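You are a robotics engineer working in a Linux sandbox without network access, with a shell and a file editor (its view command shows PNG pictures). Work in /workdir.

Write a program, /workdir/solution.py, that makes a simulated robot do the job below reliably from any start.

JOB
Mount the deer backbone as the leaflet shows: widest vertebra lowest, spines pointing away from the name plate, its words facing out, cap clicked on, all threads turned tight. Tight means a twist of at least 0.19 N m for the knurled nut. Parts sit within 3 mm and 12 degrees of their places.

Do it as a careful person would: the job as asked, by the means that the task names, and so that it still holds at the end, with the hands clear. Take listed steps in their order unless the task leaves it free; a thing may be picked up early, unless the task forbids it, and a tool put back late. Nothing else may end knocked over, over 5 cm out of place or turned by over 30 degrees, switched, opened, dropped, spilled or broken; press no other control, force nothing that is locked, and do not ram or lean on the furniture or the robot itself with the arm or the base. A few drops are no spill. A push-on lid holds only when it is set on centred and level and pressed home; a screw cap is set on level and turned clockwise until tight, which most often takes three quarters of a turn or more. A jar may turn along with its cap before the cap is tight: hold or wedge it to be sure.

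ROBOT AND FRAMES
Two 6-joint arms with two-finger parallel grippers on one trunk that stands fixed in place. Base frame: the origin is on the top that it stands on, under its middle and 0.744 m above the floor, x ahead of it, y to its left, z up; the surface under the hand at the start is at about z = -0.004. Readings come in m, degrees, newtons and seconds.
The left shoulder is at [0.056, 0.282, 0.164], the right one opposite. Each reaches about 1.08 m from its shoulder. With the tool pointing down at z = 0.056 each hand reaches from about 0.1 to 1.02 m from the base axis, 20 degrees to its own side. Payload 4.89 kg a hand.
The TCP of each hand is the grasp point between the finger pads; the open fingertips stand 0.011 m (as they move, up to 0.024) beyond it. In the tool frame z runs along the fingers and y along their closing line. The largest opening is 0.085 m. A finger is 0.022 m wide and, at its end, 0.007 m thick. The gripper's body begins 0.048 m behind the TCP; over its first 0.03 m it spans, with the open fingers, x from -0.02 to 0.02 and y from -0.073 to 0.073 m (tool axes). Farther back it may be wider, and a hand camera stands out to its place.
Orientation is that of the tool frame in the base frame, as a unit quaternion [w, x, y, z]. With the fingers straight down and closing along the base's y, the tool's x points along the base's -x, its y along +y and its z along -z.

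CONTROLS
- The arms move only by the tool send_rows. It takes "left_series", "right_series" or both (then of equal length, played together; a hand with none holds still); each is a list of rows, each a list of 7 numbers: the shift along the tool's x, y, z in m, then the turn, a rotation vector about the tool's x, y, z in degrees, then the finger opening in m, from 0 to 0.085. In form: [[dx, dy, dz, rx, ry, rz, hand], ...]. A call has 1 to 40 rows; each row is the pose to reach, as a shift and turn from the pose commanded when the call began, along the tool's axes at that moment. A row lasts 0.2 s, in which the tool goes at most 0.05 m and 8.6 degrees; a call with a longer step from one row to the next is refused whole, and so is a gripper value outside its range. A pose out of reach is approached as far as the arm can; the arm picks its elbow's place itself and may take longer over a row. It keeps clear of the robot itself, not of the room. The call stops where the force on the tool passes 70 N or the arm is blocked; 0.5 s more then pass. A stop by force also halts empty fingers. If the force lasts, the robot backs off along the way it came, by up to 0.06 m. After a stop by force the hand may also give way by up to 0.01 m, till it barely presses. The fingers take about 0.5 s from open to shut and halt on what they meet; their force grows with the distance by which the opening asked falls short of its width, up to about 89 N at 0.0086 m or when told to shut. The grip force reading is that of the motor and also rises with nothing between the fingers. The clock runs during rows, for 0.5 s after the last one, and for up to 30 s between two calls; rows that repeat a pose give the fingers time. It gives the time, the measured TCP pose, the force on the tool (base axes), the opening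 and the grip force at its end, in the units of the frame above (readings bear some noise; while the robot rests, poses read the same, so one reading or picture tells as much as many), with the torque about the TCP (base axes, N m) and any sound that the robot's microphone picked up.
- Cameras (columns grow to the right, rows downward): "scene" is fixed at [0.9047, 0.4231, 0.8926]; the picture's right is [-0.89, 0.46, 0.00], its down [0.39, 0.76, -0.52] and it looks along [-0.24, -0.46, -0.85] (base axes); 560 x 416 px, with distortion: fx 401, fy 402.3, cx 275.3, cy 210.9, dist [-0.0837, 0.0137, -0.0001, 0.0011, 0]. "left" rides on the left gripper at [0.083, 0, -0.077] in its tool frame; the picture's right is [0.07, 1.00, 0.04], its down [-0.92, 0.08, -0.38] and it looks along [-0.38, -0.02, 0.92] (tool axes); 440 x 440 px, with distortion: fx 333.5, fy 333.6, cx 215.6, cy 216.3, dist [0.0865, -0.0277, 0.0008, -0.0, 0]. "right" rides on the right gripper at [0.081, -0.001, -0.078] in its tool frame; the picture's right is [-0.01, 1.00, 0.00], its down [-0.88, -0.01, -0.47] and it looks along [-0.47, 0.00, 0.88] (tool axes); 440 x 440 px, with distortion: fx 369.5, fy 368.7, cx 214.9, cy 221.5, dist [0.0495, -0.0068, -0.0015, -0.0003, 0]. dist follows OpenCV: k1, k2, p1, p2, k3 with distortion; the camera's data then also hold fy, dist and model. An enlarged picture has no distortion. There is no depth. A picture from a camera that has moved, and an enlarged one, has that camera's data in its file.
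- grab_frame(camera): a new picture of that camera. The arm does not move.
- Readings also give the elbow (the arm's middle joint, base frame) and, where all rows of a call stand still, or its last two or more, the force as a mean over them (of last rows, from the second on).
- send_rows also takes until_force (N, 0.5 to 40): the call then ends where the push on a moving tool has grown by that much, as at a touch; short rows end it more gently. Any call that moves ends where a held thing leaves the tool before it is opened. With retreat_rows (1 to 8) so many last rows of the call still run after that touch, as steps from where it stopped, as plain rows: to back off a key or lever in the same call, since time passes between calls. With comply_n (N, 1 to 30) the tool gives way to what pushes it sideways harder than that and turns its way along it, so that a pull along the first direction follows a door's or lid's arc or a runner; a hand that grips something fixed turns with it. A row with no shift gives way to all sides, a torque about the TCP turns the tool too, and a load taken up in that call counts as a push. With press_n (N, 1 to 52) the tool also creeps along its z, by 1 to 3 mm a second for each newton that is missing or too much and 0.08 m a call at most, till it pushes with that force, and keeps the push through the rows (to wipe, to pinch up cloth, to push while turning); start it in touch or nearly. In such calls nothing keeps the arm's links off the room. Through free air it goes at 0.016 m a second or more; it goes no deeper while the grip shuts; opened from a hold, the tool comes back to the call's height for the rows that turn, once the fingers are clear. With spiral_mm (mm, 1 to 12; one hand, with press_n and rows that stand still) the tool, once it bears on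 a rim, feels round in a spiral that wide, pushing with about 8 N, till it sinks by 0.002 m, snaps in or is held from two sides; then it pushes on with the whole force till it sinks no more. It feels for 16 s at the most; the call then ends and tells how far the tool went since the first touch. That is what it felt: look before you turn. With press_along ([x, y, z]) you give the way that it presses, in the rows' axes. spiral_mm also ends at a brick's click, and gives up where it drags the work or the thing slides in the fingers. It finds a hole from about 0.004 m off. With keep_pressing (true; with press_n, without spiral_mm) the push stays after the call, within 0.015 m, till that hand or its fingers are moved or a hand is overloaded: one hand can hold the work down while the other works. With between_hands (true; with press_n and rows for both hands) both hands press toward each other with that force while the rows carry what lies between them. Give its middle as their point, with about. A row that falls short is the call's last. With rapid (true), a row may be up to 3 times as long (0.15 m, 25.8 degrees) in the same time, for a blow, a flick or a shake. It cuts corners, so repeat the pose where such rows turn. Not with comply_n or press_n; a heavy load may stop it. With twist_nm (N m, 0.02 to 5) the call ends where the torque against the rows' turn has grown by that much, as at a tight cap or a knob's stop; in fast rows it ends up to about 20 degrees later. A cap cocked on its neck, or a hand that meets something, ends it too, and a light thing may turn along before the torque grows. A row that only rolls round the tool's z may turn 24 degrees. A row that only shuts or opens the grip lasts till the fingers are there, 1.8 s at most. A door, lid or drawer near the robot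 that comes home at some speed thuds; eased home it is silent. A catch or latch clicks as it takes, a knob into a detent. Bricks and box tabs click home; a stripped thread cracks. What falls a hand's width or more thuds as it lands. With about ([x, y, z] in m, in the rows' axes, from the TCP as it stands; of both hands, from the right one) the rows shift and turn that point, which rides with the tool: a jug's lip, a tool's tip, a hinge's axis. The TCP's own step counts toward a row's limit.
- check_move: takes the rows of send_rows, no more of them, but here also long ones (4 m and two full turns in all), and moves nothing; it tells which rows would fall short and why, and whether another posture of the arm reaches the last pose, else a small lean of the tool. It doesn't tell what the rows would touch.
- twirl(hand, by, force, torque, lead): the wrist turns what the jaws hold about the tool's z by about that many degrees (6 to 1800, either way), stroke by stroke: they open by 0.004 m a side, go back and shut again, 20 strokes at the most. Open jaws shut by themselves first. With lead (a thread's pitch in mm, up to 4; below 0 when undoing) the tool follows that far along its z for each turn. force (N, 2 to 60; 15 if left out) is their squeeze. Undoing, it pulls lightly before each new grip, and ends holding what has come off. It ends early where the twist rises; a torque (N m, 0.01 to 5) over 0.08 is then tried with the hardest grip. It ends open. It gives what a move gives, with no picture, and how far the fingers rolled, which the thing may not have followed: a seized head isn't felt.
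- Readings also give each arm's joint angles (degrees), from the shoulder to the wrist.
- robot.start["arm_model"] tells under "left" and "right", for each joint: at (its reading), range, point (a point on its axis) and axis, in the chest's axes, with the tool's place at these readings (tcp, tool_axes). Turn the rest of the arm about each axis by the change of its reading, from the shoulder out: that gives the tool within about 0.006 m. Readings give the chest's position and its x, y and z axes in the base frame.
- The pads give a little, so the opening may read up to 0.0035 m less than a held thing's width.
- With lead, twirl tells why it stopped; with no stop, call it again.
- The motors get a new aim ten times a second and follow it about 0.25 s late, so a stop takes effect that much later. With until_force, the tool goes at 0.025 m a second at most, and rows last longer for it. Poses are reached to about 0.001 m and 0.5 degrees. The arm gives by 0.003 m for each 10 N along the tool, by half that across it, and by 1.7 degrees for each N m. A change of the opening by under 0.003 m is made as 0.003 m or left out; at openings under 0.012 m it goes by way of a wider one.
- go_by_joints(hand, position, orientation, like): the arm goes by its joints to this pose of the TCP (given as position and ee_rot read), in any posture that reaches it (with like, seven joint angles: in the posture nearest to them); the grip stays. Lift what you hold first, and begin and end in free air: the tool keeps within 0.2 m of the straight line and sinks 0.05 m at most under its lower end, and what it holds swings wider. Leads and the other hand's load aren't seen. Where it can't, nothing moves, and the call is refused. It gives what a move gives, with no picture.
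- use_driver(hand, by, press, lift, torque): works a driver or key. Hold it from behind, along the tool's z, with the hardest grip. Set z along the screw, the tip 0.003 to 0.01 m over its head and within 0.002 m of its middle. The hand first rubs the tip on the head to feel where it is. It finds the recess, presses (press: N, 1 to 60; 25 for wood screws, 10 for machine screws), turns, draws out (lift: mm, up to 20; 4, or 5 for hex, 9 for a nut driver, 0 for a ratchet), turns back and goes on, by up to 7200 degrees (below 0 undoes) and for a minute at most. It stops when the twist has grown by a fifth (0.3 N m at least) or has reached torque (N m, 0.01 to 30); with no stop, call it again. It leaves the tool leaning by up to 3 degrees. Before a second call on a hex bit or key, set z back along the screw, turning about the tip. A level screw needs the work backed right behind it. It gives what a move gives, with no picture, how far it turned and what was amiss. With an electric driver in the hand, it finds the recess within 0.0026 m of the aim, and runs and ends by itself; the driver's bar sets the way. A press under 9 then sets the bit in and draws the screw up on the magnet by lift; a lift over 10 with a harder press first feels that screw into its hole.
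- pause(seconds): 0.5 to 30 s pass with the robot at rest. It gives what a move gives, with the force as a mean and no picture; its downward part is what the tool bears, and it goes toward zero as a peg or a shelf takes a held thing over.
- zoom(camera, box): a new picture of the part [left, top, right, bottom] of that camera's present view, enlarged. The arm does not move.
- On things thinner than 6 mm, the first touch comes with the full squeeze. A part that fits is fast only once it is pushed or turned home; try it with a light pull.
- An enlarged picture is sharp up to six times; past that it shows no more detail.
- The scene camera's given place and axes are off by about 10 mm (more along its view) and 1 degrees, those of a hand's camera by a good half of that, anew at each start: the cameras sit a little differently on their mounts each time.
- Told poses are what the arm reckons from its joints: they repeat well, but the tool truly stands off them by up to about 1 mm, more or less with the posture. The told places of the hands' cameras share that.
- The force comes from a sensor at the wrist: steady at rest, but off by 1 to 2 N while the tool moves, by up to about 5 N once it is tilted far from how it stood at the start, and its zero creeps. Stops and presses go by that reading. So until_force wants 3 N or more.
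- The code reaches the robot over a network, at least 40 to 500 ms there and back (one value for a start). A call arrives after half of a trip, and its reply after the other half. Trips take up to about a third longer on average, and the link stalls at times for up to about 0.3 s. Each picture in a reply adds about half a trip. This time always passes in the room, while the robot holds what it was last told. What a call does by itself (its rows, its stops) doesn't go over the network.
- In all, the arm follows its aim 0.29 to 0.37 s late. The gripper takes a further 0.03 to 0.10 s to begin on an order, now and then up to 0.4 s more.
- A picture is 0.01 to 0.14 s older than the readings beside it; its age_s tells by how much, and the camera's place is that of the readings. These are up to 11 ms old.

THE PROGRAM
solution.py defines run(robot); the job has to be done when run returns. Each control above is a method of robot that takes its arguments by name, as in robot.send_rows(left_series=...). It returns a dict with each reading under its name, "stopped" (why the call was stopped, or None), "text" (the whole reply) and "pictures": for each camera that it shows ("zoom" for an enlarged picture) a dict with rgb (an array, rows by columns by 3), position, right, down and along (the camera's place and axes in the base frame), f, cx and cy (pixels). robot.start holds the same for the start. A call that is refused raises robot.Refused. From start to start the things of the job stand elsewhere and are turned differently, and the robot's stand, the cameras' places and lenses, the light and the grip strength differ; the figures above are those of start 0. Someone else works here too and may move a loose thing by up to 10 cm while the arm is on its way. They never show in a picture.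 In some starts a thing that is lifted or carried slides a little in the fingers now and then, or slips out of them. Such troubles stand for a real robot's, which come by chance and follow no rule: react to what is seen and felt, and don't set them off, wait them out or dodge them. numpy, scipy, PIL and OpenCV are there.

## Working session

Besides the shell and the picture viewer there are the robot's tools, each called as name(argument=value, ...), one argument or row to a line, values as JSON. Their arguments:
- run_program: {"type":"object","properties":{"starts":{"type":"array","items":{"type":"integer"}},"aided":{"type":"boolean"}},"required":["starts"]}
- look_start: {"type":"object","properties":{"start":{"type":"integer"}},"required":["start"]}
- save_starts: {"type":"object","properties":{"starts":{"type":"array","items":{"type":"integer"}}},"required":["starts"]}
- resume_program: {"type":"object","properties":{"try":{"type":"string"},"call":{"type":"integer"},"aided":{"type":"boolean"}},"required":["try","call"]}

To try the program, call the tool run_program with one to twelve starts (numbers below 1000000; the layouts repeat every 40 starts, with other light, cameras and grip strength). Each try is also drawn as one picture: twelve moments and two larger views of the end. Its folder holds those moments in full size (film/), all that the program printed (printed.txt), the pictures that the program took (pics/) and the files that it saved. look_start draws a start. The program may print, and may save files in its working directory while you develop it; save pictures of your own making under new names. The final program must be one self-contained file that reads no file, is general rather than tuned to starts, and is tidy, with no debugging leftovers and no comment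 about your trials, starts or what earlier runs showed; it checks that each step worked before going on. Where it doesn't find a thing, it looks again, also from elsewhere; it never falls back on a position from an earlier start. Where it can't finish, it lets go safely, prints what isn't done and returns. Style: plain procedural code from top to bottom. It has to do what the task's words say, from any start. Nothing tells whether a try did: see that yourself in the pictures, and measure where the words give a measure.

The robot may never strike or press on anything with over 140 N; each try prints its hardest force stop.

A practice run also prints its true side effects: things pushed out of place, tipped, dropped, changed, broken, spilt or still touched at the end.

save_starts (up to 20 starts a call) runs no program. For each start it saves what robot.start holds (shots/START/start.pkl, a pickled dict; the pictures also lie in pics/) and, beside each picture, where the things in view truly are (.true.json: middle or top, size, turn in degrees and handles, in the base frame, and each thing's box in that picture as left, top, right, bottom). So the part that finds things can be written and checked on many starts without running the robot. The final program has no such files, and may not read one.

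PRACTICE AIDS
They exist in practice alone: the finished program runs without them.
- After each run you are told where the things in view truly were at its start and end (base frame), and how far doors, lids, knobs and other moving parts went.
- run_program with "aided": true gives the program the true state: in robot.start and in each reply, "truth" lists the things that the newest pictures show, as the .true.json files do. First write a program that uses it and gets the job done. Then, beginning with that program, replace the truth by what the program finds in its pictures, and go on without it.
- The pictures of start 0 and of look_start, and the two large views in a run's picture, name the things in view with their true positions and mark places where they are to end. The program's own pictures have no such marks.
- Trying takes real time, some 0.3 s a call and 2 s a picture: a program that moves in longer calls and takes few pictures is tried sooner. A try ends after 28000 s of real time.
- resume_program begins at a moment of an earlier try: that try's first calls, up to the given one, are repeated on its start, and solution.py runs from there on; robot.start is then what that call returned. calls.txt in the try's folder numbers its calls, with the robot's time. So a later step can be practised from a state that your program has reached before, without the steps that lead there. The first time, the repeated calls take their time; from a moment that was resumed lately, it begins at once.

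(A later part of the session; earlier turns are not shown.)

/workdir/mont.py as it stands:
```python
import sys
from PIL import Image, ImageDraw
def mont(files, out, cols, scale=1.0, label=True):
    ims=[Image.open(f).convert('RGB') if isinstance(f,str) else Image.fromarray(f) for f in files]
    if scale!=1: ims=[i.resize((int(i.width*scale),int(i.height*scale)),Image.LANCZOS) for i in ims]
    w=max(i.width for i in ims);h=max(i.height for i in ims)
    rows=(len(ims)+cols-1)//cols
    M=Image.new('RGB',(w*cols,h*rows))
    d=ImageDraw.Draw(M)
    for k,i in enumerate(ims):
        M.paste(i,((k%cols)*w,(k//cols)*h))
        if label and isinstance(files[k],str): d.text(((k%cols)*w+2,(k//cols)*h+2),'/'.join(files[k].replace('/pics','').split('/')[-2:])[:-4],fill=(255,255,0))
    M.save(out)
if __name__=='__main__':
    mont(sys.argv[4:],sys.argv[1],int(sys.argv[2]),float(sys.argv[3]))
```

```bash
cd /workdir && cat src/i_leaflet.py src/j_work.py
```

```text
# ---------------------------------------------------------------- the leaflet, which may stand in an arm's way

def leaflet_path(goal):
    start = things['leaflet']['pose']
    swing, count = wrap(heading(goal[:3, 0]) - heading(start[:3, 0])), 2 + int(apart(start, goal)[0] / 0.025)
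    return [upright(start[:3, 3] * (1 - s) + goal[:3, 3] * s, heading(start[:3, 0]) + swing * s) for s in np.linspace(0, 1, count)]


def leaflet_room(pose, cloud):
    """How far the leaflet, with the foot plate behind it, keeps from the board and from everything else."""
    corners = rectangle(0.42, 0.193, 0, 0.0965)
    foot = carry(pose, np.vstack([line(a, b, 0.02) for a, b in zip(corners, np.roll(corners, 1, 0))]))
    rim = carry(pose, line([-0.21, 0.15, 0.263], [0.21, 0.15, 0.263], 0.02))
    return min(beyond_board(foot).min(), cloud_distance(balls(np.vstack([foot, rim]), 0.0), cloud))


def leaflet_grip(path):
    """The hand and the grasp on the top edge that take the leaflet farthest along the path, and that part of the path."""
    cloud, best = obstacles('leaflet'), (None, None, [])
    for (x, tilt), hand, azimuth in itertools.product(
            sorted(itertools.product((0, 0.06, -0.06, 0.12, -0.12, 0.18, -0.18), (0, 20, 40, -20)),
                   key=lambda pair: abs(pair[0]) + abs(pair[1]) / 400), HANDS, (0, 180)):
        grasp = shift(x, 0.15, 0.263) @ turn(EX, -30) @ hand_down((0, 0, 0), azimuth, tilt) @ shift(z=0.004)
        if clearance(hand, path[0] @ grasp @ shift(z=-0.06), 0.04, obstacles()) < 0.004:
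            continue
        waits = [waiting_pose(OTHER[hand], swing) for swing in WAITING_SWINGS]
        for count, pose in enumerate(path):
            scene = np.vstack([cloud, cloud_of(things['leaflet'], pose)])
            if min(clearance(hand, pose @ grasp @ shift(z=z), 0.04, scene) for z in (0, -0.06)) < 0.004:
                break
            waits = [wait for wait in waits if clearance(OTHER[hand], wait, WIDE_OPEN, scene) > 0
                     and cloud_distance(arm_cloud(OTHER[hand], wait), arm_cloud(hand, pose @ grasp)) > 0.04]
            if not waits:
                break
            if count >= max(1, len(best[2])):
                best = hand, grasp, path[:count + 1]
        if len(best[2]) == len(path):
            break
    return best


def measure_leaflet():
    """Look at the leaflet's two lower corners."""
    leaflet, views = things['leaflet'], []
    for x in (-0.15, 0.15):
        point, front = carry(leaflet['pose'], [x, 0.03, 0.05]), heading(-leaflet['pose'][:3, 1])
        for hand in sorted(HANDS, key=lambda hand: hand not in state['stand_z']):
            state['gap'][hand] = WIDE_OPEN
            view = look(hand, point, None, 0.55, (15, 30, 42), front + np.arange(-80, 81, 20))
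            if view:
                views.append(view)
                break
    pose = find_leaflet(views, leaflet['pose']) if views else None
    if pose is None:
        raise Trouble('the leaflet is not where it was')
    leaflet['pose'] = pose


def move_leaflet(goal):
    """Slide the leaflet to the goal by its top edge, with a new grip where the arm's reach ends."""
    leaflet = things['leaflet']
    measure_leaflet()
    for _ in range(4):
        distance, angle = apart(leaflet['pose'], goal)
        if distance < 0.012 and angle < 4:
            return
        hand, grasp, path = leaflet_grip(leaflet_path(goal))
        if not path:
            break
        state['gap'][hand] = 0.04
        coming = np.vstack([arm_cloud(hand, pose @ grasp) for pose in path[::3] + path[-1:]])
        sweep = np.vstack([cloud_of(leaflet, pose) for pose in path])
        if not (make_way(OTHER[hand], coming, sweep) and go(hand, path[0] @ grasp @ shift(z=-0.06))):
            break
        if not slide(hand, path[0] @ grasp, 0.005, until_force=4)['stopped']:
            set_gap(hand, 0.0)
            way = [shift(z=3 * MM) @ pose @ grasp for pose in path] + [path[-1] @ grasp]
            play(hand, [pose for a, b in zip([state['aim'][hand]] + way, way) for pose in between(hand, a, b, 0.013)])
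            pose = tool(hand) @ inverse(grasp)
            leaflet['pose'] = upright([*pose[:2, 3], goal[2, 3]], heading(pose[:3, 0]))
            set_gap(hand, 0.04)
        slide(hand, state['aim'][hand] @ shift(z=-0.06), 0.02)
        measure_leaflet()
    if apart(leaflet['pose'], goal)[0] > 0.03:
        raise Trouble('the leaflet could not be moved')


def clear_leaflet(plan):
    """Move the leaflet aside if it is in the way of this plan: behind the board, where it hinders the rest least."""
    leaflet, board, cloud = things['leaflet'], things['board']['pose'], obstacles('leaflet')
    if not hinders(leaflet['pose'], plan['hand'], plan['poses']):
        return
    later = [mounting_plan(part, part['pose'], {}) for part in placed() if part['name'] in PARTS and not part['mounted']]
    yaw = heading(leaflet['home'][:3, 0])
    yaws = yaw, yaw + wrap(2 * (heading(board[:3, 0]) - yaw)) / 2
    options = []
    for x, y, yaw in itertools.product(np.arange(-0.44, 0.45, 0.04), (-0.06, -0.03, 0, 0.03, 0.06), yaws):
        pose = upright(carry(upright(leaflet['home'][:3, 3], yaws[1]), [x, y, 0]), yaw)
        if abs(carry(inverse(board), pose[:3, 3])[0]) > 0.37 or leaflet_room(pose, cloud) < 0.012:
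            continue
        nearby = [pose @ shift(*offset) for offset in ring(0.02, 0, 4)]
        hindrance = [np.mean([hinders(near, each['hand'], each['poses']) for near in nearby]) for each in [plan] + later if each]
        if not hinders(pose, plan['hand'], plan['poses']):
            options.append((3 * hindrance[0] + sum(hindrance) + apart(pose, leaflet['pose'])[0], pose))
    least = min(0.01, leaflet_room(leaflet['pose'], cloud) - 2 * MM)
    for _, pose in sorted(options, key=lambda option: option[0]):
        path = leaflet_path(pose)
        if all(leaflet_room(step, cloud) > least for step in path) and len(leaflet_grip(path)[2]) > 0.4 * len(path):
            return move_leaflet(pose)
    raise Trouble('the leaflet is in the way, and there is no other place for it')


# ---------------------------------------------------------------- picking up and setting down

SQUEEZE = 5 * MM


def is_holding(hand):
    return opening(hand) > state['gap'][hand] + 1.5 * MM


def view_radius(part):
    return max(size(part)) / 2 + 0.02


def look_closely(hand, part, azimuth):
    """Find the part anew from above, and the board's edge if it lies near."""
    point, radius = centre(part), view_radius(part) + 0.005
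    state['gap'][hand] = WIDE_OPEN
    view = look(hand, point, radius, 0.23, (0,), (azimuth,)) or look(hand, point, radius, 0.23) or look(hand, point, radius, 0.42)
    if view is None:
        raise Trouble(f"the hand cannot get over the {part['name']}")
    if beyond_board(point) > -0.02:
        things['board']['pose'] = refit_board([take(hand)], 0.004)
    lose(part)
    note(recognise([part['kind']], view, project(view, point), 0.025))
    if part['pose'] is None:
        raise Trouble(f"the {part['name']} is not where it was")
    return view


def measure_hold(hand, part, guess):
    """The part's pose in the tool's frame, from a picture of it between the fingers."""
    radius = max(size(part)[0 if part['kind'] == 'plate' else 1:]) / 2 + 0.013
    view = take(hand, centre(part, tool(hand) @ guess), radius)
    view['told'] = inverse(view['tool']) @ view['told']
    pose, support = fit(part, guess, [view], (3 * MM, 1 * MM, 2 * MM, 6, 8, 6), 0.007)
    pose, support = fit(part, pose, [view], (3 * MM, 1 * MM, 2 * MM, 6, 8, 6))
    if support[0] < 0.35:
        raise Trouble(f"the {part['name']} is not between the fingers")
    if part['name'] in STACK and np.degrees(np.linalg.norm(pose[:3, 2] - guess[:3, 2])) < 2:
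        level = shift(*(centre(part, pose) - centre(part, guess))) @ guess
        pose, support = fit(part, level, [view], (2 * MM, 1 * MM, 1 * MM, 0, 0, 6))
    return pose


def pick_up(hand, part, grasp, top_view):
    """Take the part and lift it. Gives its pose in the tool's frame."""
    state['gap'][hand] = grasp['gap']
    travel_to(hand, above(part['pose'] @ grasp['pose'], 0.06))
    pose, support = settle(part, part['pose'], [top_view, take(hand, centre(part), view_radius(part))], 0.004)
    if support[1] < 0.4:
        lose(part)
        raise Trouble(f"the {part['name']} is not where it was")
    part['pose'], goal = pose, pose @ grasp['pose']
    if clearance(hand, goal, grasp['gap'], obstacles(part['name'])) < 0.3 * MM or floor_room(part, pose, grasp) < 0.3 * MM:
        raise Trouble(f"there is no room for the fingers round the {part['name']}")
    pinpoint(hand, above(goal, 0.035))
    slide(hand, above(goal, 5 * MM), 0.004, until_force=4)['stopped'] or slide(hand, goal, 0.0015, until_force=4)
    if apart(tool(hand), goal)[0] > 3 * MM:
        raise Trouble(f"the fingers met something on their way to the {part['name']}")
    expected = inverse(tool(hand)) @ pose
    held = measure_hold(hand, part, expected)
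    if np.linalg.norm(centre(part, held) - centre(part, expected)) > 4 * MM:
        raise Trouble(f"the {part['name']} has moved")
    set_gap(hand, grasp['width'] - SQUEEZE)
    if not is_holding(hand) or opening(hand) > grasp['width'] + 3 * MM:
        raise Trouble(f"the fingers did not close on the {part['name']} properly")
    held = shift(y=-centre(part, held)[1] + centre(part, inverse(grasp['pose']))[1]) @ held
    points = cloud_of(part, held)[:, :3]
    state['load'][hand] = np.array([points.min(0), points.max(0)])
    lose(part)
    if slide(hand, above(goal, 0.06), 0.015)['stopped'] or not is_holding(hand):
        raise Trouble(f"the {part['name']} did not come along")
    return held


def let_go(hand, gap, rise):
    set_gap(hand, gap)
    state['load'][hand] = None
    slide(hand, above(state['aim'][hand], rise), 0.02)


def set_down(hand, part, grasp, held, rest):
    travel_to(hand, shift(z=0.04) @ rest @ inverse(held))
    held = measure_hold(hand, part, held)
    goal = rest @ inverse(held)
    slide(hand, shift(z=4 * MM) @ goal, 0.005, until_force=4)
    slide(hand, shift(z=-4 * MM) @ goal, 0.6 * MM, until_force=3)
    put(part, rest)
    let_go(hand, grasp['gap'], 0.06)


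def set_aside(hand, part, grasp):
    """Put a part that could not be mounted back on the board."""
    cloud = obstacles()
    rests = [rest for place in free_rests(part, tool(hand)[:3, 3]) for rest in place
             if strain(hand, picking_poses(rest, grasp), grasp['gap'], cloud) < 3]
    if not rests:
        raise Trouble(f"there is no place to put the {part['name']} down")
    set_down(hand, part, grasp, inverse(grasp['pose']), min(rests, key=lambda rest: effort(hand, rest @ grasp['pose'])))


# ---------------------------------------------------------------- mounting

def measure_stand(hand, point, radius, others=()):
    """Fit the stand to pictures of its slate and of the place that matters now, which has the last word."""
    stand, others = things['stand'], on_stand() + list(others)
    pose = upright([*stand['pose'][:2, 3], state['stand_z'][hand]], heading(stand['pose'][:3, 0]))
    views = [take(hand, point, radius), take(hand, pose[:3, 3] + 0.02 * EZ, 0.1)]
    pose, support = fit(stand, pose, views, (5 * MM, 5 * MM, 0.4 * MM, 0, 0, 4), 0.01, others)
    if support.max() < 0.4:
        lose(stand)
        raise Trouble('the stand is not where it was')
    pose, support = fit(stand, pose, views[:1], (1 * MM, 1 * MM, 0.3 * MM, 0, 0, 0.3), 0.0, others)
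    put(stand, pose)


def measure_nut(hand, others=()):
    """Place the stand by the nut on its rod. Gives how far the nut is above its seat."""
    nut, stand = things['nut'], things['stand']
    view = take(hand, rod_tip() - 0.012 * EZ, 0.032)
    pose, support = fit(nut, nut['pose'], [view], (2 * MM, 2 * MM, 2 * MM, 0, 0, 0), 0.008, [(stand, stand['pose']), *others])
    if support[0] < 0.3:
        lose(stand)
        raise Trouble('the stand is not where it was')
    offset = pose[:3, 3] - nut['pose'][:3, 3]
    put(stand, shift(*offset[:2]) @ stand['pose'])
    return offset[2]


def line_up(hand, part, held, spin):
    """Measure the part in the hand and its goal. Gives the tool's pose at the entry, and the part's in the tool."""
    held, rise = measure_hold(hand, part, held), 0.0
    in_hand = [(part, tool(hand) @ held)]
    if part['kind'] == 'cap':
        rise = measure_nut(hand, in_hand)
    elif part['kind'] == 'plate':
        measure_stand(hand, (things['stand']['pose'] @ entry(part))[:3, 3], 0.05, in_hand)
    else:
        measure_stand(hand, rod_tip() - 0.015 * EZ, 0.025, in_hand)
    return shift(z=rise) @ things['stand']['pose'] @ entry(part) @ turn(EZ, spin) @ inverse(held), held


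def insert(hand, part, held, spin):
    """Bring the part over the rod or the slot and take it down, feeling for the opening if it doesn't go in at once."""
    for x, y in ((0, 0), (0, 0), (0, 1), (0, -1), (1, 0), (-1, 0)):
        travel_to(hand, spying(part, things['stand']['pose'] @ entry(part) @ turn(EZ, spin) @ inverse(held)))
        goal, held = line_up(hand, part, held, spin)
        goal = shift(*things['stand']['pose'][:3, :2] @ [x, y] * (0.9 if part['kind'] == 'plate' else 1.5) * MM) @ goal
        way = way_down(part, inverse(held))
        slide(hand, shift(z=0.012) @ goal, 0.015)
        pinpoint(hand, shift(z=2.5 * MM) @ goal)
        if not slide(hand, shift(z=-6 * MM) @ goal, 0.8 * MM, until_force=3.5)['stopped']:
            slide(hand, shift(z=-way - 2 * MM * (part['name'] not in STACK)) @ goal, min(3 * MM, way / 9), until_force=5)
        depth = goal[2, 3] - tool(hand)[2, 3]
        if not is_holding(hand):
            raise Trouble(f"the {part['name']} slipped from the fingers")
        if depth > 4 * MM:
            before, held = held, measure_hold(hand, part, held)
            depth -= (tool(hand) @ held)[2, 3] - (tool(hand) @ before)[2, 3]
            if depth > min(0.6 * way, 0.02) and apart(before, held)[1] < 12:
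                return depth
        slide(hand, shift(z=goal[2, 3] + 0.012 - tool(hand)[2, 3]) @ state['aim'][hand], 0.005)
    raise Trouble(f"the {part['name']} would not go on")


def check_seat(hand, part):
    """How far a part is above its seat, and how well it is seen there."""
    stand, pose = things['stand'], things['stand']['pose'] @ seat(part)
    view = take(hand, centre(part, pose), view_radius(part))
    found, support = fit(part, pose, [view], (0.7 * MM, 0.7 * MM, 3 * MM, 1, 1, 4), 0.004, [(stand, stand['pose'])])
    return found[2, 3] - pose[2, 3], support[0]


def try_mounting(part):
    """One try at a part. It may only get as far as a better place on the board."""
    if things['stand']['pose'] is None:
        search('stand')
    if part['pose'] is None:
        search(part['name'])
    plan = make_plan(part)
    hand = plan['hand']
    clear_leaflet(plan)
    if hand not in state['stand_z']:
        calibrate(hand)
    view = look_closely(hand, part, heading(plan['poses'][0][:3, 0]))
    plan = make_plan(part)
    grasp = plan['grasp']
    if plan['hand'] != hand or hinders(things['leaflet']['pose'], hand, plan['poses']):
        return
    try:
        held = pick_up(hand, part, grasp, view)
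        if 'rest' in plan:
            return set_down(hand, part, grasp, held, plan['rest'])
        depth = insert(hand, part, held, plan['spin'])
    except Trouble:
        part['failed'].append((hand, grasp['pose']))
        if state['load'][hand] is not None and is_holding(hand):
            set_aside(hand, part, grasp)
        else:
            if state['load'][hand] is not None:
                lose(part, tool(hand)[:3, 3])
            let_go(hand, grasp['gap'], 0.06)
        raise
    let_go(hand, grasp['gap'], depth + 0.02)
    part['mounted'], part['pose'] = True, things['stand']['pose'] @ seat(part)
    check_seat(hand, part)


def persist(step, done, tries=7):
    """Repeat a step till it has worked."""
    trouble = 'it did not work out'
    for _ in range(tries):
        try:
            step()
        except Trouble as error:
            trouble = str(error)
            print('Trying again:', trouble)
        if done():
            return
    raise Trouble(trouble)


# ---------------------------------------------------------------- tightening the nut and clicking the cap on

def over_rod(hand, z, roll):
    return rolled_pose(hand, np.r_[rod_tip()[:2], z], -EZ, roll)


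def hover_over_rod(gap, height, roll):
    """Bring the nearest hand that can work there over the rod, and measure the stand. Gives that hand."""
    if things['stand']['pose'] is None:
        search('stand')
    for hand in sorted(state['stand_z'], key=lambda hand: np.linalg.norm(tool(hand)[:3, 3] - rod_tip())):
        state['gap'][hand] = WIDE_OPEN
        if not hinders(things['leaflet']['pose'], hand, [over_rod(hand, rod_tip()[2], 0)]) and travel(
                hand, [over_rod(hand, rod_tip()[2] + height, roll)]):
            measure_stand(hand, rod_tip() - 0.015 * EZ, 0.025)
            state['gap'][hand] = gap
            return hand
    raise Trouble('no hand can get over the rod')


def twist(hand):
    return state['read'][hand + '_ft_torque'][2]


def bear_down(hand, newtons, free_force, way):
    """Press down till the hand pushes so hard, has sunk this way or hears a click. Tells whether it heard one."""
    floor = tool(hand)[2, 3] - way
    for _ in range(60):
        missing = newtons - (force(hand)[2] - free_force)
        if missing < 1 or tool(hand)[2, 3] < floor:
            break
        if 'click' in str(slide(hand, shift(z=-np.clip(0.3 * missing, 0.8, 2.0) * MM) @ state['aim'][hand]).get('heard')):
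            return True
    return False


def tighten_nut():
    """Spin the nut down stroke by stroke, then bear on it, so that the stand stays put, and turn it tight."""
    nut, end = things['nut'], ROLL_LIMIT - 7
    width = size(nut)[0]
    hand = hover_over_rod(width + 9 * MM, 0.045, -end)
    z = things['stand']['pose'][2, 3] + seat(nut)[2, 3] + 4 * MM + fingertip(width)
    try:
        pinpoint(hand, over_rod(hand, z + 0.025, -end))
        if slide(hand, over_rod(hand, z, -end), 0.004, until_force=4)['stopped']:
            raise Trouble('the fingers met something on their way to the nut')
        for _ in range(16):
            pinpoint(hand, over_rod(hand, z, -end))
            set_gap(hand, width - 4 * MM)
            if not is_holding(hand):
                raise Trouble('the nut is not between the fingers')
            seated = roll_by(hand, 2 * end, twist_nm=0.1)['stopped']
            set_gap(hand, width + 9 * MM)
            roll_by(hand, -end - wrist_roll(hand, tool(hand)))
            if seated:
                break
        free_force, free_twist = force(hand)[2], twist(hand)
        set_gap(hand, width - 8 * MM)
        level = state['aim'][hand][2, 3]
        bear_down(hand, 18, free_force, 3 * MM)
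        twists = [0.0]
        while len(twists) < 50 and min(twists[-2:]) < TIGHT:
            roll_by(hand, 6 if twists[-1] < TIGHT else 2)
            twists.append(abs(twist(hand) - free_twist))
        roll_by(hand, -1)
        slide(hand, shift(z=level - state['aim'][hand][2, 3]) @ state['aim'][hand], 0.003)
    finally:
        let_go(hand, width + 0.02, 0.045)
    nut['tight'] = min(twists[-2:]) >= TIGHT and abs(measure_nut(hand)) < 2.5 * MM
    lose(things['stand'])


def click_cap():
    """Press the cap home with the tip of a shut finger."""
    cap = things['cap']
    hand = hover_over_rod(0.0, 0.06, 0)
    measure_nut(hand, [(cap, cap['pose'])])
    top = cap['pose'][2, 3] + size(cap)[2] + fingertip(0)
    set_gap(hand, 0.0)
    pinpoint(hand, over_rod(hand, top + 8 * MM, 0) @ shift(y=3.5 * MM))
    free_force = force(hand)[2]
    slide(hand, shift(z=-0.02) @ state['aim'][hand], 1.5 * MM, until_force=4)
    cap['clicked'] = bear_down(hand, 58, free_force, 0.012)
    bear_down(hand, 15, free_force, 2 * MM)
    slide(hand, over_rod(hand, top + 0.03, 0) @ shift(y=3.5 * MM), 0.008)
    set_gap(hand, WIDE_OPEN)
    check_seat(hand, cap)


# ---------------------------------------------------------------- the job

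def run(robot):
    wake_up(robot)
    try:
        survey()
        for part in map(things.get, PARTS):
            persist(lambda: try_mounting(part), lambda: part['mounted'])
            if part['kind'] == 'nut':
                persist(tighten_nut, lambda: part.get('tight'), 3)
            if part['kind'] == 'cap':
                persist(click_cap, lambda: part.get('clicked'), 2)
    except Trouble as trouble:
        print('Giving up:', trouble)
    try:
        if 'home' in things['leaflet']:
            move_leaflet(things['leaflet']['home'])
    except Trouble as trouble:
        print('The leaflet is not back in its place:', trouble)
    print('Not mounted:', [name for name in PARTS if not things[name]['mounted']])
```

```bash
cd /workdir && cat dev.py ds.py mock.py exp/aid.py; ls exp runs tmp shots | head -120
```

```text
# exec'd by dev scripts: loads the sources and dataset helpers
import sys,glob,time,pickle; sys.path.insert(0,'/workdir')
from ds import load, show
import mock
for _f in sorted(glob.glob('/workdir/src/*.py')): exec(compile(open(_f).read(),_f,'exec'))
np.set_printoptions(precision=2,suppress=True,linewidth=170)
STARTS=(1,3,4,5,7,8,12,13,18)
KIND = {'slate': 'stand', 'loin ': 'bone', 'cork ': 'disc', 'name ': 'plate', 'knurl': 'nut', 'acorn': 'cap'}
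def kind_of(t): return KIND.get(t['name'][:5]) or ('leaflet' if 'leaflet' in t['name'] else 'board' if 'board' in t['name'] else None)
def thing_of(t):
    k=kind_of(t); th=dict(kind=k,name=k)
    if k=='bone': th['rank']=int(round((126.3-1000*t['size'][0]/state['scale'])/14.6))
    return th
def true_pose(t):
    th=thing_of(t); c=np.array(t['centre'])
    if th['kind']=='stand': return upright([c[0],c[1],t['foot_top_z'][0]],t['yaw'])
    if th['kind']=='board': return upright(c,t['yaw'])
    if th['kind']=='leaflet': return upright([c[0],c[1],t['foot_top_z'][0]],t['yaw'])@shift(y=-0.0965)
    if th['kind']=='cap' and t['tilt']>45: return upright(c,t['yaw'])@turn(EX,-90)@shift(*-middle(th))
    return upright(c,t['yaw'])@shift(*-middle(th))
def open_start(s,run='011',cal=True):
    wake_up(mock.Mock(s)); L=load(s,run)
    st=[t for t in L['truth'] if 'slate' in t['name']][0]; state['scale']=st['size'][2]/0.2513; state['board_z']=st['foot_top_z'][0]
    L['stand']=true_pose(st)
    if cal:
        c=pickle.load(open(f'/workdir/tmp/cal{s}.pkl','rb')); state['scale']=c['scale']; state['correction']=c['correction']; L['stand_fit']=c['pose']
    for v in L['views']: develop(v)
    return L
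def draw(v,things,count=400):
    im=v['rgb'].copy(); im[~v['open']]//=2
    for th,pose in things:
        for u in outline(th,pose,v,count)['pixels']: cv2.circle(im,tuple((u*16).round().astype(int)),14,(255,0,255),-1,cv2.LINE_AA,4)
    return im
def err(pose,true): return np.r_[1000*(pose[:3,3]-true[:3,3]),turn_vector(pose@inverse(true))]
def nearest_truth(v,kind):
    c=[t for t in v['truth'] if kind_of(t)==kind]
    return min(c,key=lambda t:np.linalg.norm(project(v,np.array(t['centre']))-220)+1000*np.linalg.norm(camera(v)[:3,3]-t['centre'])) if c else None
import pickle,cv2,glob,sys
sys.path.insert(0,'/workdir')
from mont import mont
def load(s,run='011'): return pickle.load(open(f'/workdir/runs/{run}_start{s}/log.pkl','rb'))
def show(items,cols,scale,out='/workdir/tmp/m.png'):
    import numpy as np
    ims=[]
    for lab,im in items:
        im=np.ascontiguousarray(cv2.resize(im,None,fx=scale,fy=scale,interpolation=cv2.INTER_AREA))
        cv2.putText(im,str(lab),(2,11),0,0.4,(255,255,0),1); ims.append(im)
    h=max(i.shape[0] for i in ims); w=max(i.shape[1] for i in ims)
    M=np.zeros((h*((len(ims)+cols-1)//cols),w*cols,3),np.uint8)
    for k,i in enumerate(ims): M[k//cols*h:k//cols*h+i.shape[0],k%cols*w:k%cols*w+i.shape[1]]=i
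    cv2.imwrite(out,M[:,:,::-1])
import pickle, json, sys, runpy, time
import numpy as np
from scipy.spatial.transform import Rotation as Rot
def load_truth(s):
    T=json.load(open(f'/workdir/shots/{s}/pics/000_scene.true.json'))['things']
    return T
class Mock:
    class Refused(Exception): pass
    def __init__(self, s):
        self.start = pickle.load(open(f'/workdir/shots/{s}/start.pkl','rb')); self.truth = load_truth(s); self.start['truth'] = self.truth
        self.T = {}; self.gap = {}; self.mount = {}; self.t = 0; self.n = 0; self.pics = 0; self.mock = True
        for h in ('left','right'):
            q = self.start[h+'_ee_rot']; T = np.eye(4); T[:3,:3] = Rot.from_quat(q[1:]+q[:1]).as_matrix(); T[:3,3] = self.start[h+'_position']
            self.T[h] = T; self.gap[h] = 0.085
            p = self.start['pictures'][h]; C = np.eye(4); C[:3,:] = np.c_[p['right'],p['down'],p['along'],p['position']]
            self.mount[h] = np.linalg.inv(T) @ C
    def reply(self):
        r = dict(t=self.t, stopped=None, text='')
        for h in self.T:
            q = Rot.from_matrix(self.T[h][:3,:3]).as_quat().round(3)
            r.update({h+'_position': list(self.T[h][:3,3].round(4)), h+'_ee_rot': [q[3],*q[:3]], h+'_wrist_force':[0,0,0], h+'_ft_torque':[0,0,0], h+'_finger_gap': self.gap[h], h+'_grip_force':0})
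        return r
    def send_rows(self, left_series=None, right_series=None, **kw):
        self.n += 1
        for h, rows in (('left',left_series),('right',right_series)):
            if rows is None: continue
            if not 1 <= len(rows) <= 40: raise self.Refused('rows')
            prev = np.eye(4)
            for r in rows:
                D = np.eye(4); D[:3,3] = r[:3]; D[:3,:3] = Rot.from_rotvec(r[3:6], degrees=True).as_matrix()
                d = np.linalg.inv(prev) @ D; rv = Rot.from_matrix(d[:3,:3]).as_rotvec(degrees=True)
                lim = 24 if np.linalg.norm(rv[:2]) < 0.01 and np.linalg.norm(d[:2,3]) < 1e-4 else 8.6
                if np.linalg.norm(d[:3,3]) > 0.05 or np.linalg.norm(rv) > lim or not 0 <= r[6] <= 0.085: raise self.Refused(f'step {d[:3,3]} {rv} {r[6]}')
                prev = D
            self.T[h] = self.T[h] @ prev; self.gap[h] = r[6]; n = len(rows)
        self.t += 0.2*n + 0.75
        return self.reply()
    def zoom(self, camera, box=None):
        self.pics += 1
        p = dict(self.start['pictures'][camera])
        if box is not None and (box[0] < 0 or box[1] < 0 or box[2] > p['rgb'].shape[1] or box[3] > p['rgb'].shape[0]): raise self.Refused(f'box {box}')
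        if camera != 'scene':
            C = self.T[camera] @ self.mount[camera]; p.update(right=C[:3,0],down=C[:3,1],along=C[:3,2],position=C[:3,3])
        return dict(pictures={'zoom' if box else camera: p}, truth=self.truth, stopped=None)
    def grab_frame(self, camera): return self.zoom(camera)
    def pause(self, seconds): self.t += seconds; return self.reply()
    def check_move(self, **kw): return dict(text='', stopped=None)
if __name__ == '__main__':
    import os; os.chdir('/workdir/tmp')
    for s in map(int, sys.argv[1:]):
        m = Mock(s); t = time.time()
        runpy.run_path('/workdir/solution.py')['run'](m)
        print('start', s, 'sim time', round(m.t), 'calls', m.n, 'pics', m.pics, 'cpu', round(time.time()-t,1))
import pickle, time
np.set_printoptions(precision=4, suppress=True, linewidth=160)
LOG = []
_call = call
def call(name, **a):
    r = _call(name, **a)
    if 'truth' in r and r.get('pictures'): state['truth'] = r['truth']
    if 't' in r: state['t'] = r['t']
    if r.get('heard'): print('   HEARD', r['heard'], state['t'])
    if r.get('stopped') and 'as was asked' not in r['stopped'] and 'amount asked' not in r['stopped']: print('   STOP', r['stopped'], state['t'])
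    return r
def keep(v, tag, name=''):
    if v is None: print('no view', tag, name); return
    v = dict(v); v.update(tag=tag, name=name, truth=state.get('truth'), t=state.get('t')); LOG.append(v)
KIND = {'slate': 'stand', 'loin ': 'bone', 'cork ': 'disc', 'name ': 'plate', 'knurl': 'nut', 'acorn': 'cap'}
def true_pose(part, t):
    c = np.array(t['centre'])
    if part['kind'] == 'stand': return upright([c[0], c[1], t['foot_top_z'][0]], t['yaw'])
    if part['kind'] == 'cap' and t['tilt'] > 45: return upright(c, t['yaw']) @ turn(EX, -90) @ shift(*-middle(part))
    return upright(c, t['yaw']) @ shift(*-middle(part))
def true_world(T):
    st = [t for t in T if 'slate' in t['name']][0]
    state['scale'] = st['size'][2] / ROD_TOP; state['board_z'] = st['foot_top_z'][0]
    parts = {}; n = {}
    for t in T:
        k = KIND.get(t['name'][:5])
        if k:
            i = n[k] = n.get(k, -1) + 1
            p = dict(kind=k, name=k + (str(i) if k in ('bone', 'disc') else ''), rank=i, t=t); put(p, true_pose(p, t)); parts[p['name']] = p
    b = [t for t in T if 'board' in t['name']]; l = [t for t in T if 'leaflet' in t['name']]
    z = state['board_z']
    if l: L = upright([*l[0]['centre'][:2], z - 0.009], l[0]['yaw']) @ shift(y=-0.0965)
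    if b: B = upright([*b[0]['centre'][:2], z], b[0]['yaw'])
    if not b and not l: B = upright([0.5, 0.05, z], 100)
    if not l: L = B @ shift(-0.02, 0.205, -0.009)
    elif not b: B = L @ shift(0.03, -0.2, 0.009)
    state['clouds']['leaflet'] = carry(L, leaflet_cloud()); state['board'] = B
    return parts
def seen(part):
    c = [t for t in state['truth'] if t['name'] == part['t']['name'] and t['size'] == part['t']['size']]
    return c
exp:
aid.py
e1.py
e2.py
e3.py
e4.py
e5.py
e6.py
e7.py
e8.py
e9.py
lib0.py
why.py

runs:
001_start0
003_start0
004_start0
005_start0
006_start0
007_start1
007_start12
007_start18
007_start3
007_start5
007_start8
008_start1
008_start14
008_start16
008_start6
008_start8
008_start9
009_start12
010_start12
011_start1
011_start12
011_start13
011_start18
011_start3
011_start4
011_start5
011_start7
011_start8
012_start13
013_start0

shots:
0
1
10
11
12
13
14
15
16
18
19
2
3
4
5
6
7
8
9

tmp:
12_over_left0.png
12_over_right1.png
12_survey_left2.png
12_survey_left3.png
12_survey_right4.png
12_survey_right5.png
1_over_left0.png
1_over_right1.png
1_survey_left2.png
1_survey_left3.png
1_survey_right4.png
1_survey_right5.png
7_over_left0.png
7_over_right1.png
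7_survey_left2.png
7_survey_left3.png
7_survey_right4.png
7_survey_right5.png
a.png
b.png
bl1.pkl
bl12.pkl
bl13.pkl
bl18.pkl
bl3.pkl
bl4.pkl
bl5.pkl
bl7.pkl
bl8.pkl
c.png
cal.py
cal1.pkl
cal12.pkl
cal13.pkl
cal18.pkl
cal3.pkl
cal4.pkl
cal5.pkl
cal7.pkl
cal8.pkl
dbg.py
log.pkl
m.png
m_cap.png
m_disc.png
m_nut.png
m_plate.png
o1.png
o12.png
o14.png
o6.png
ov.py
```

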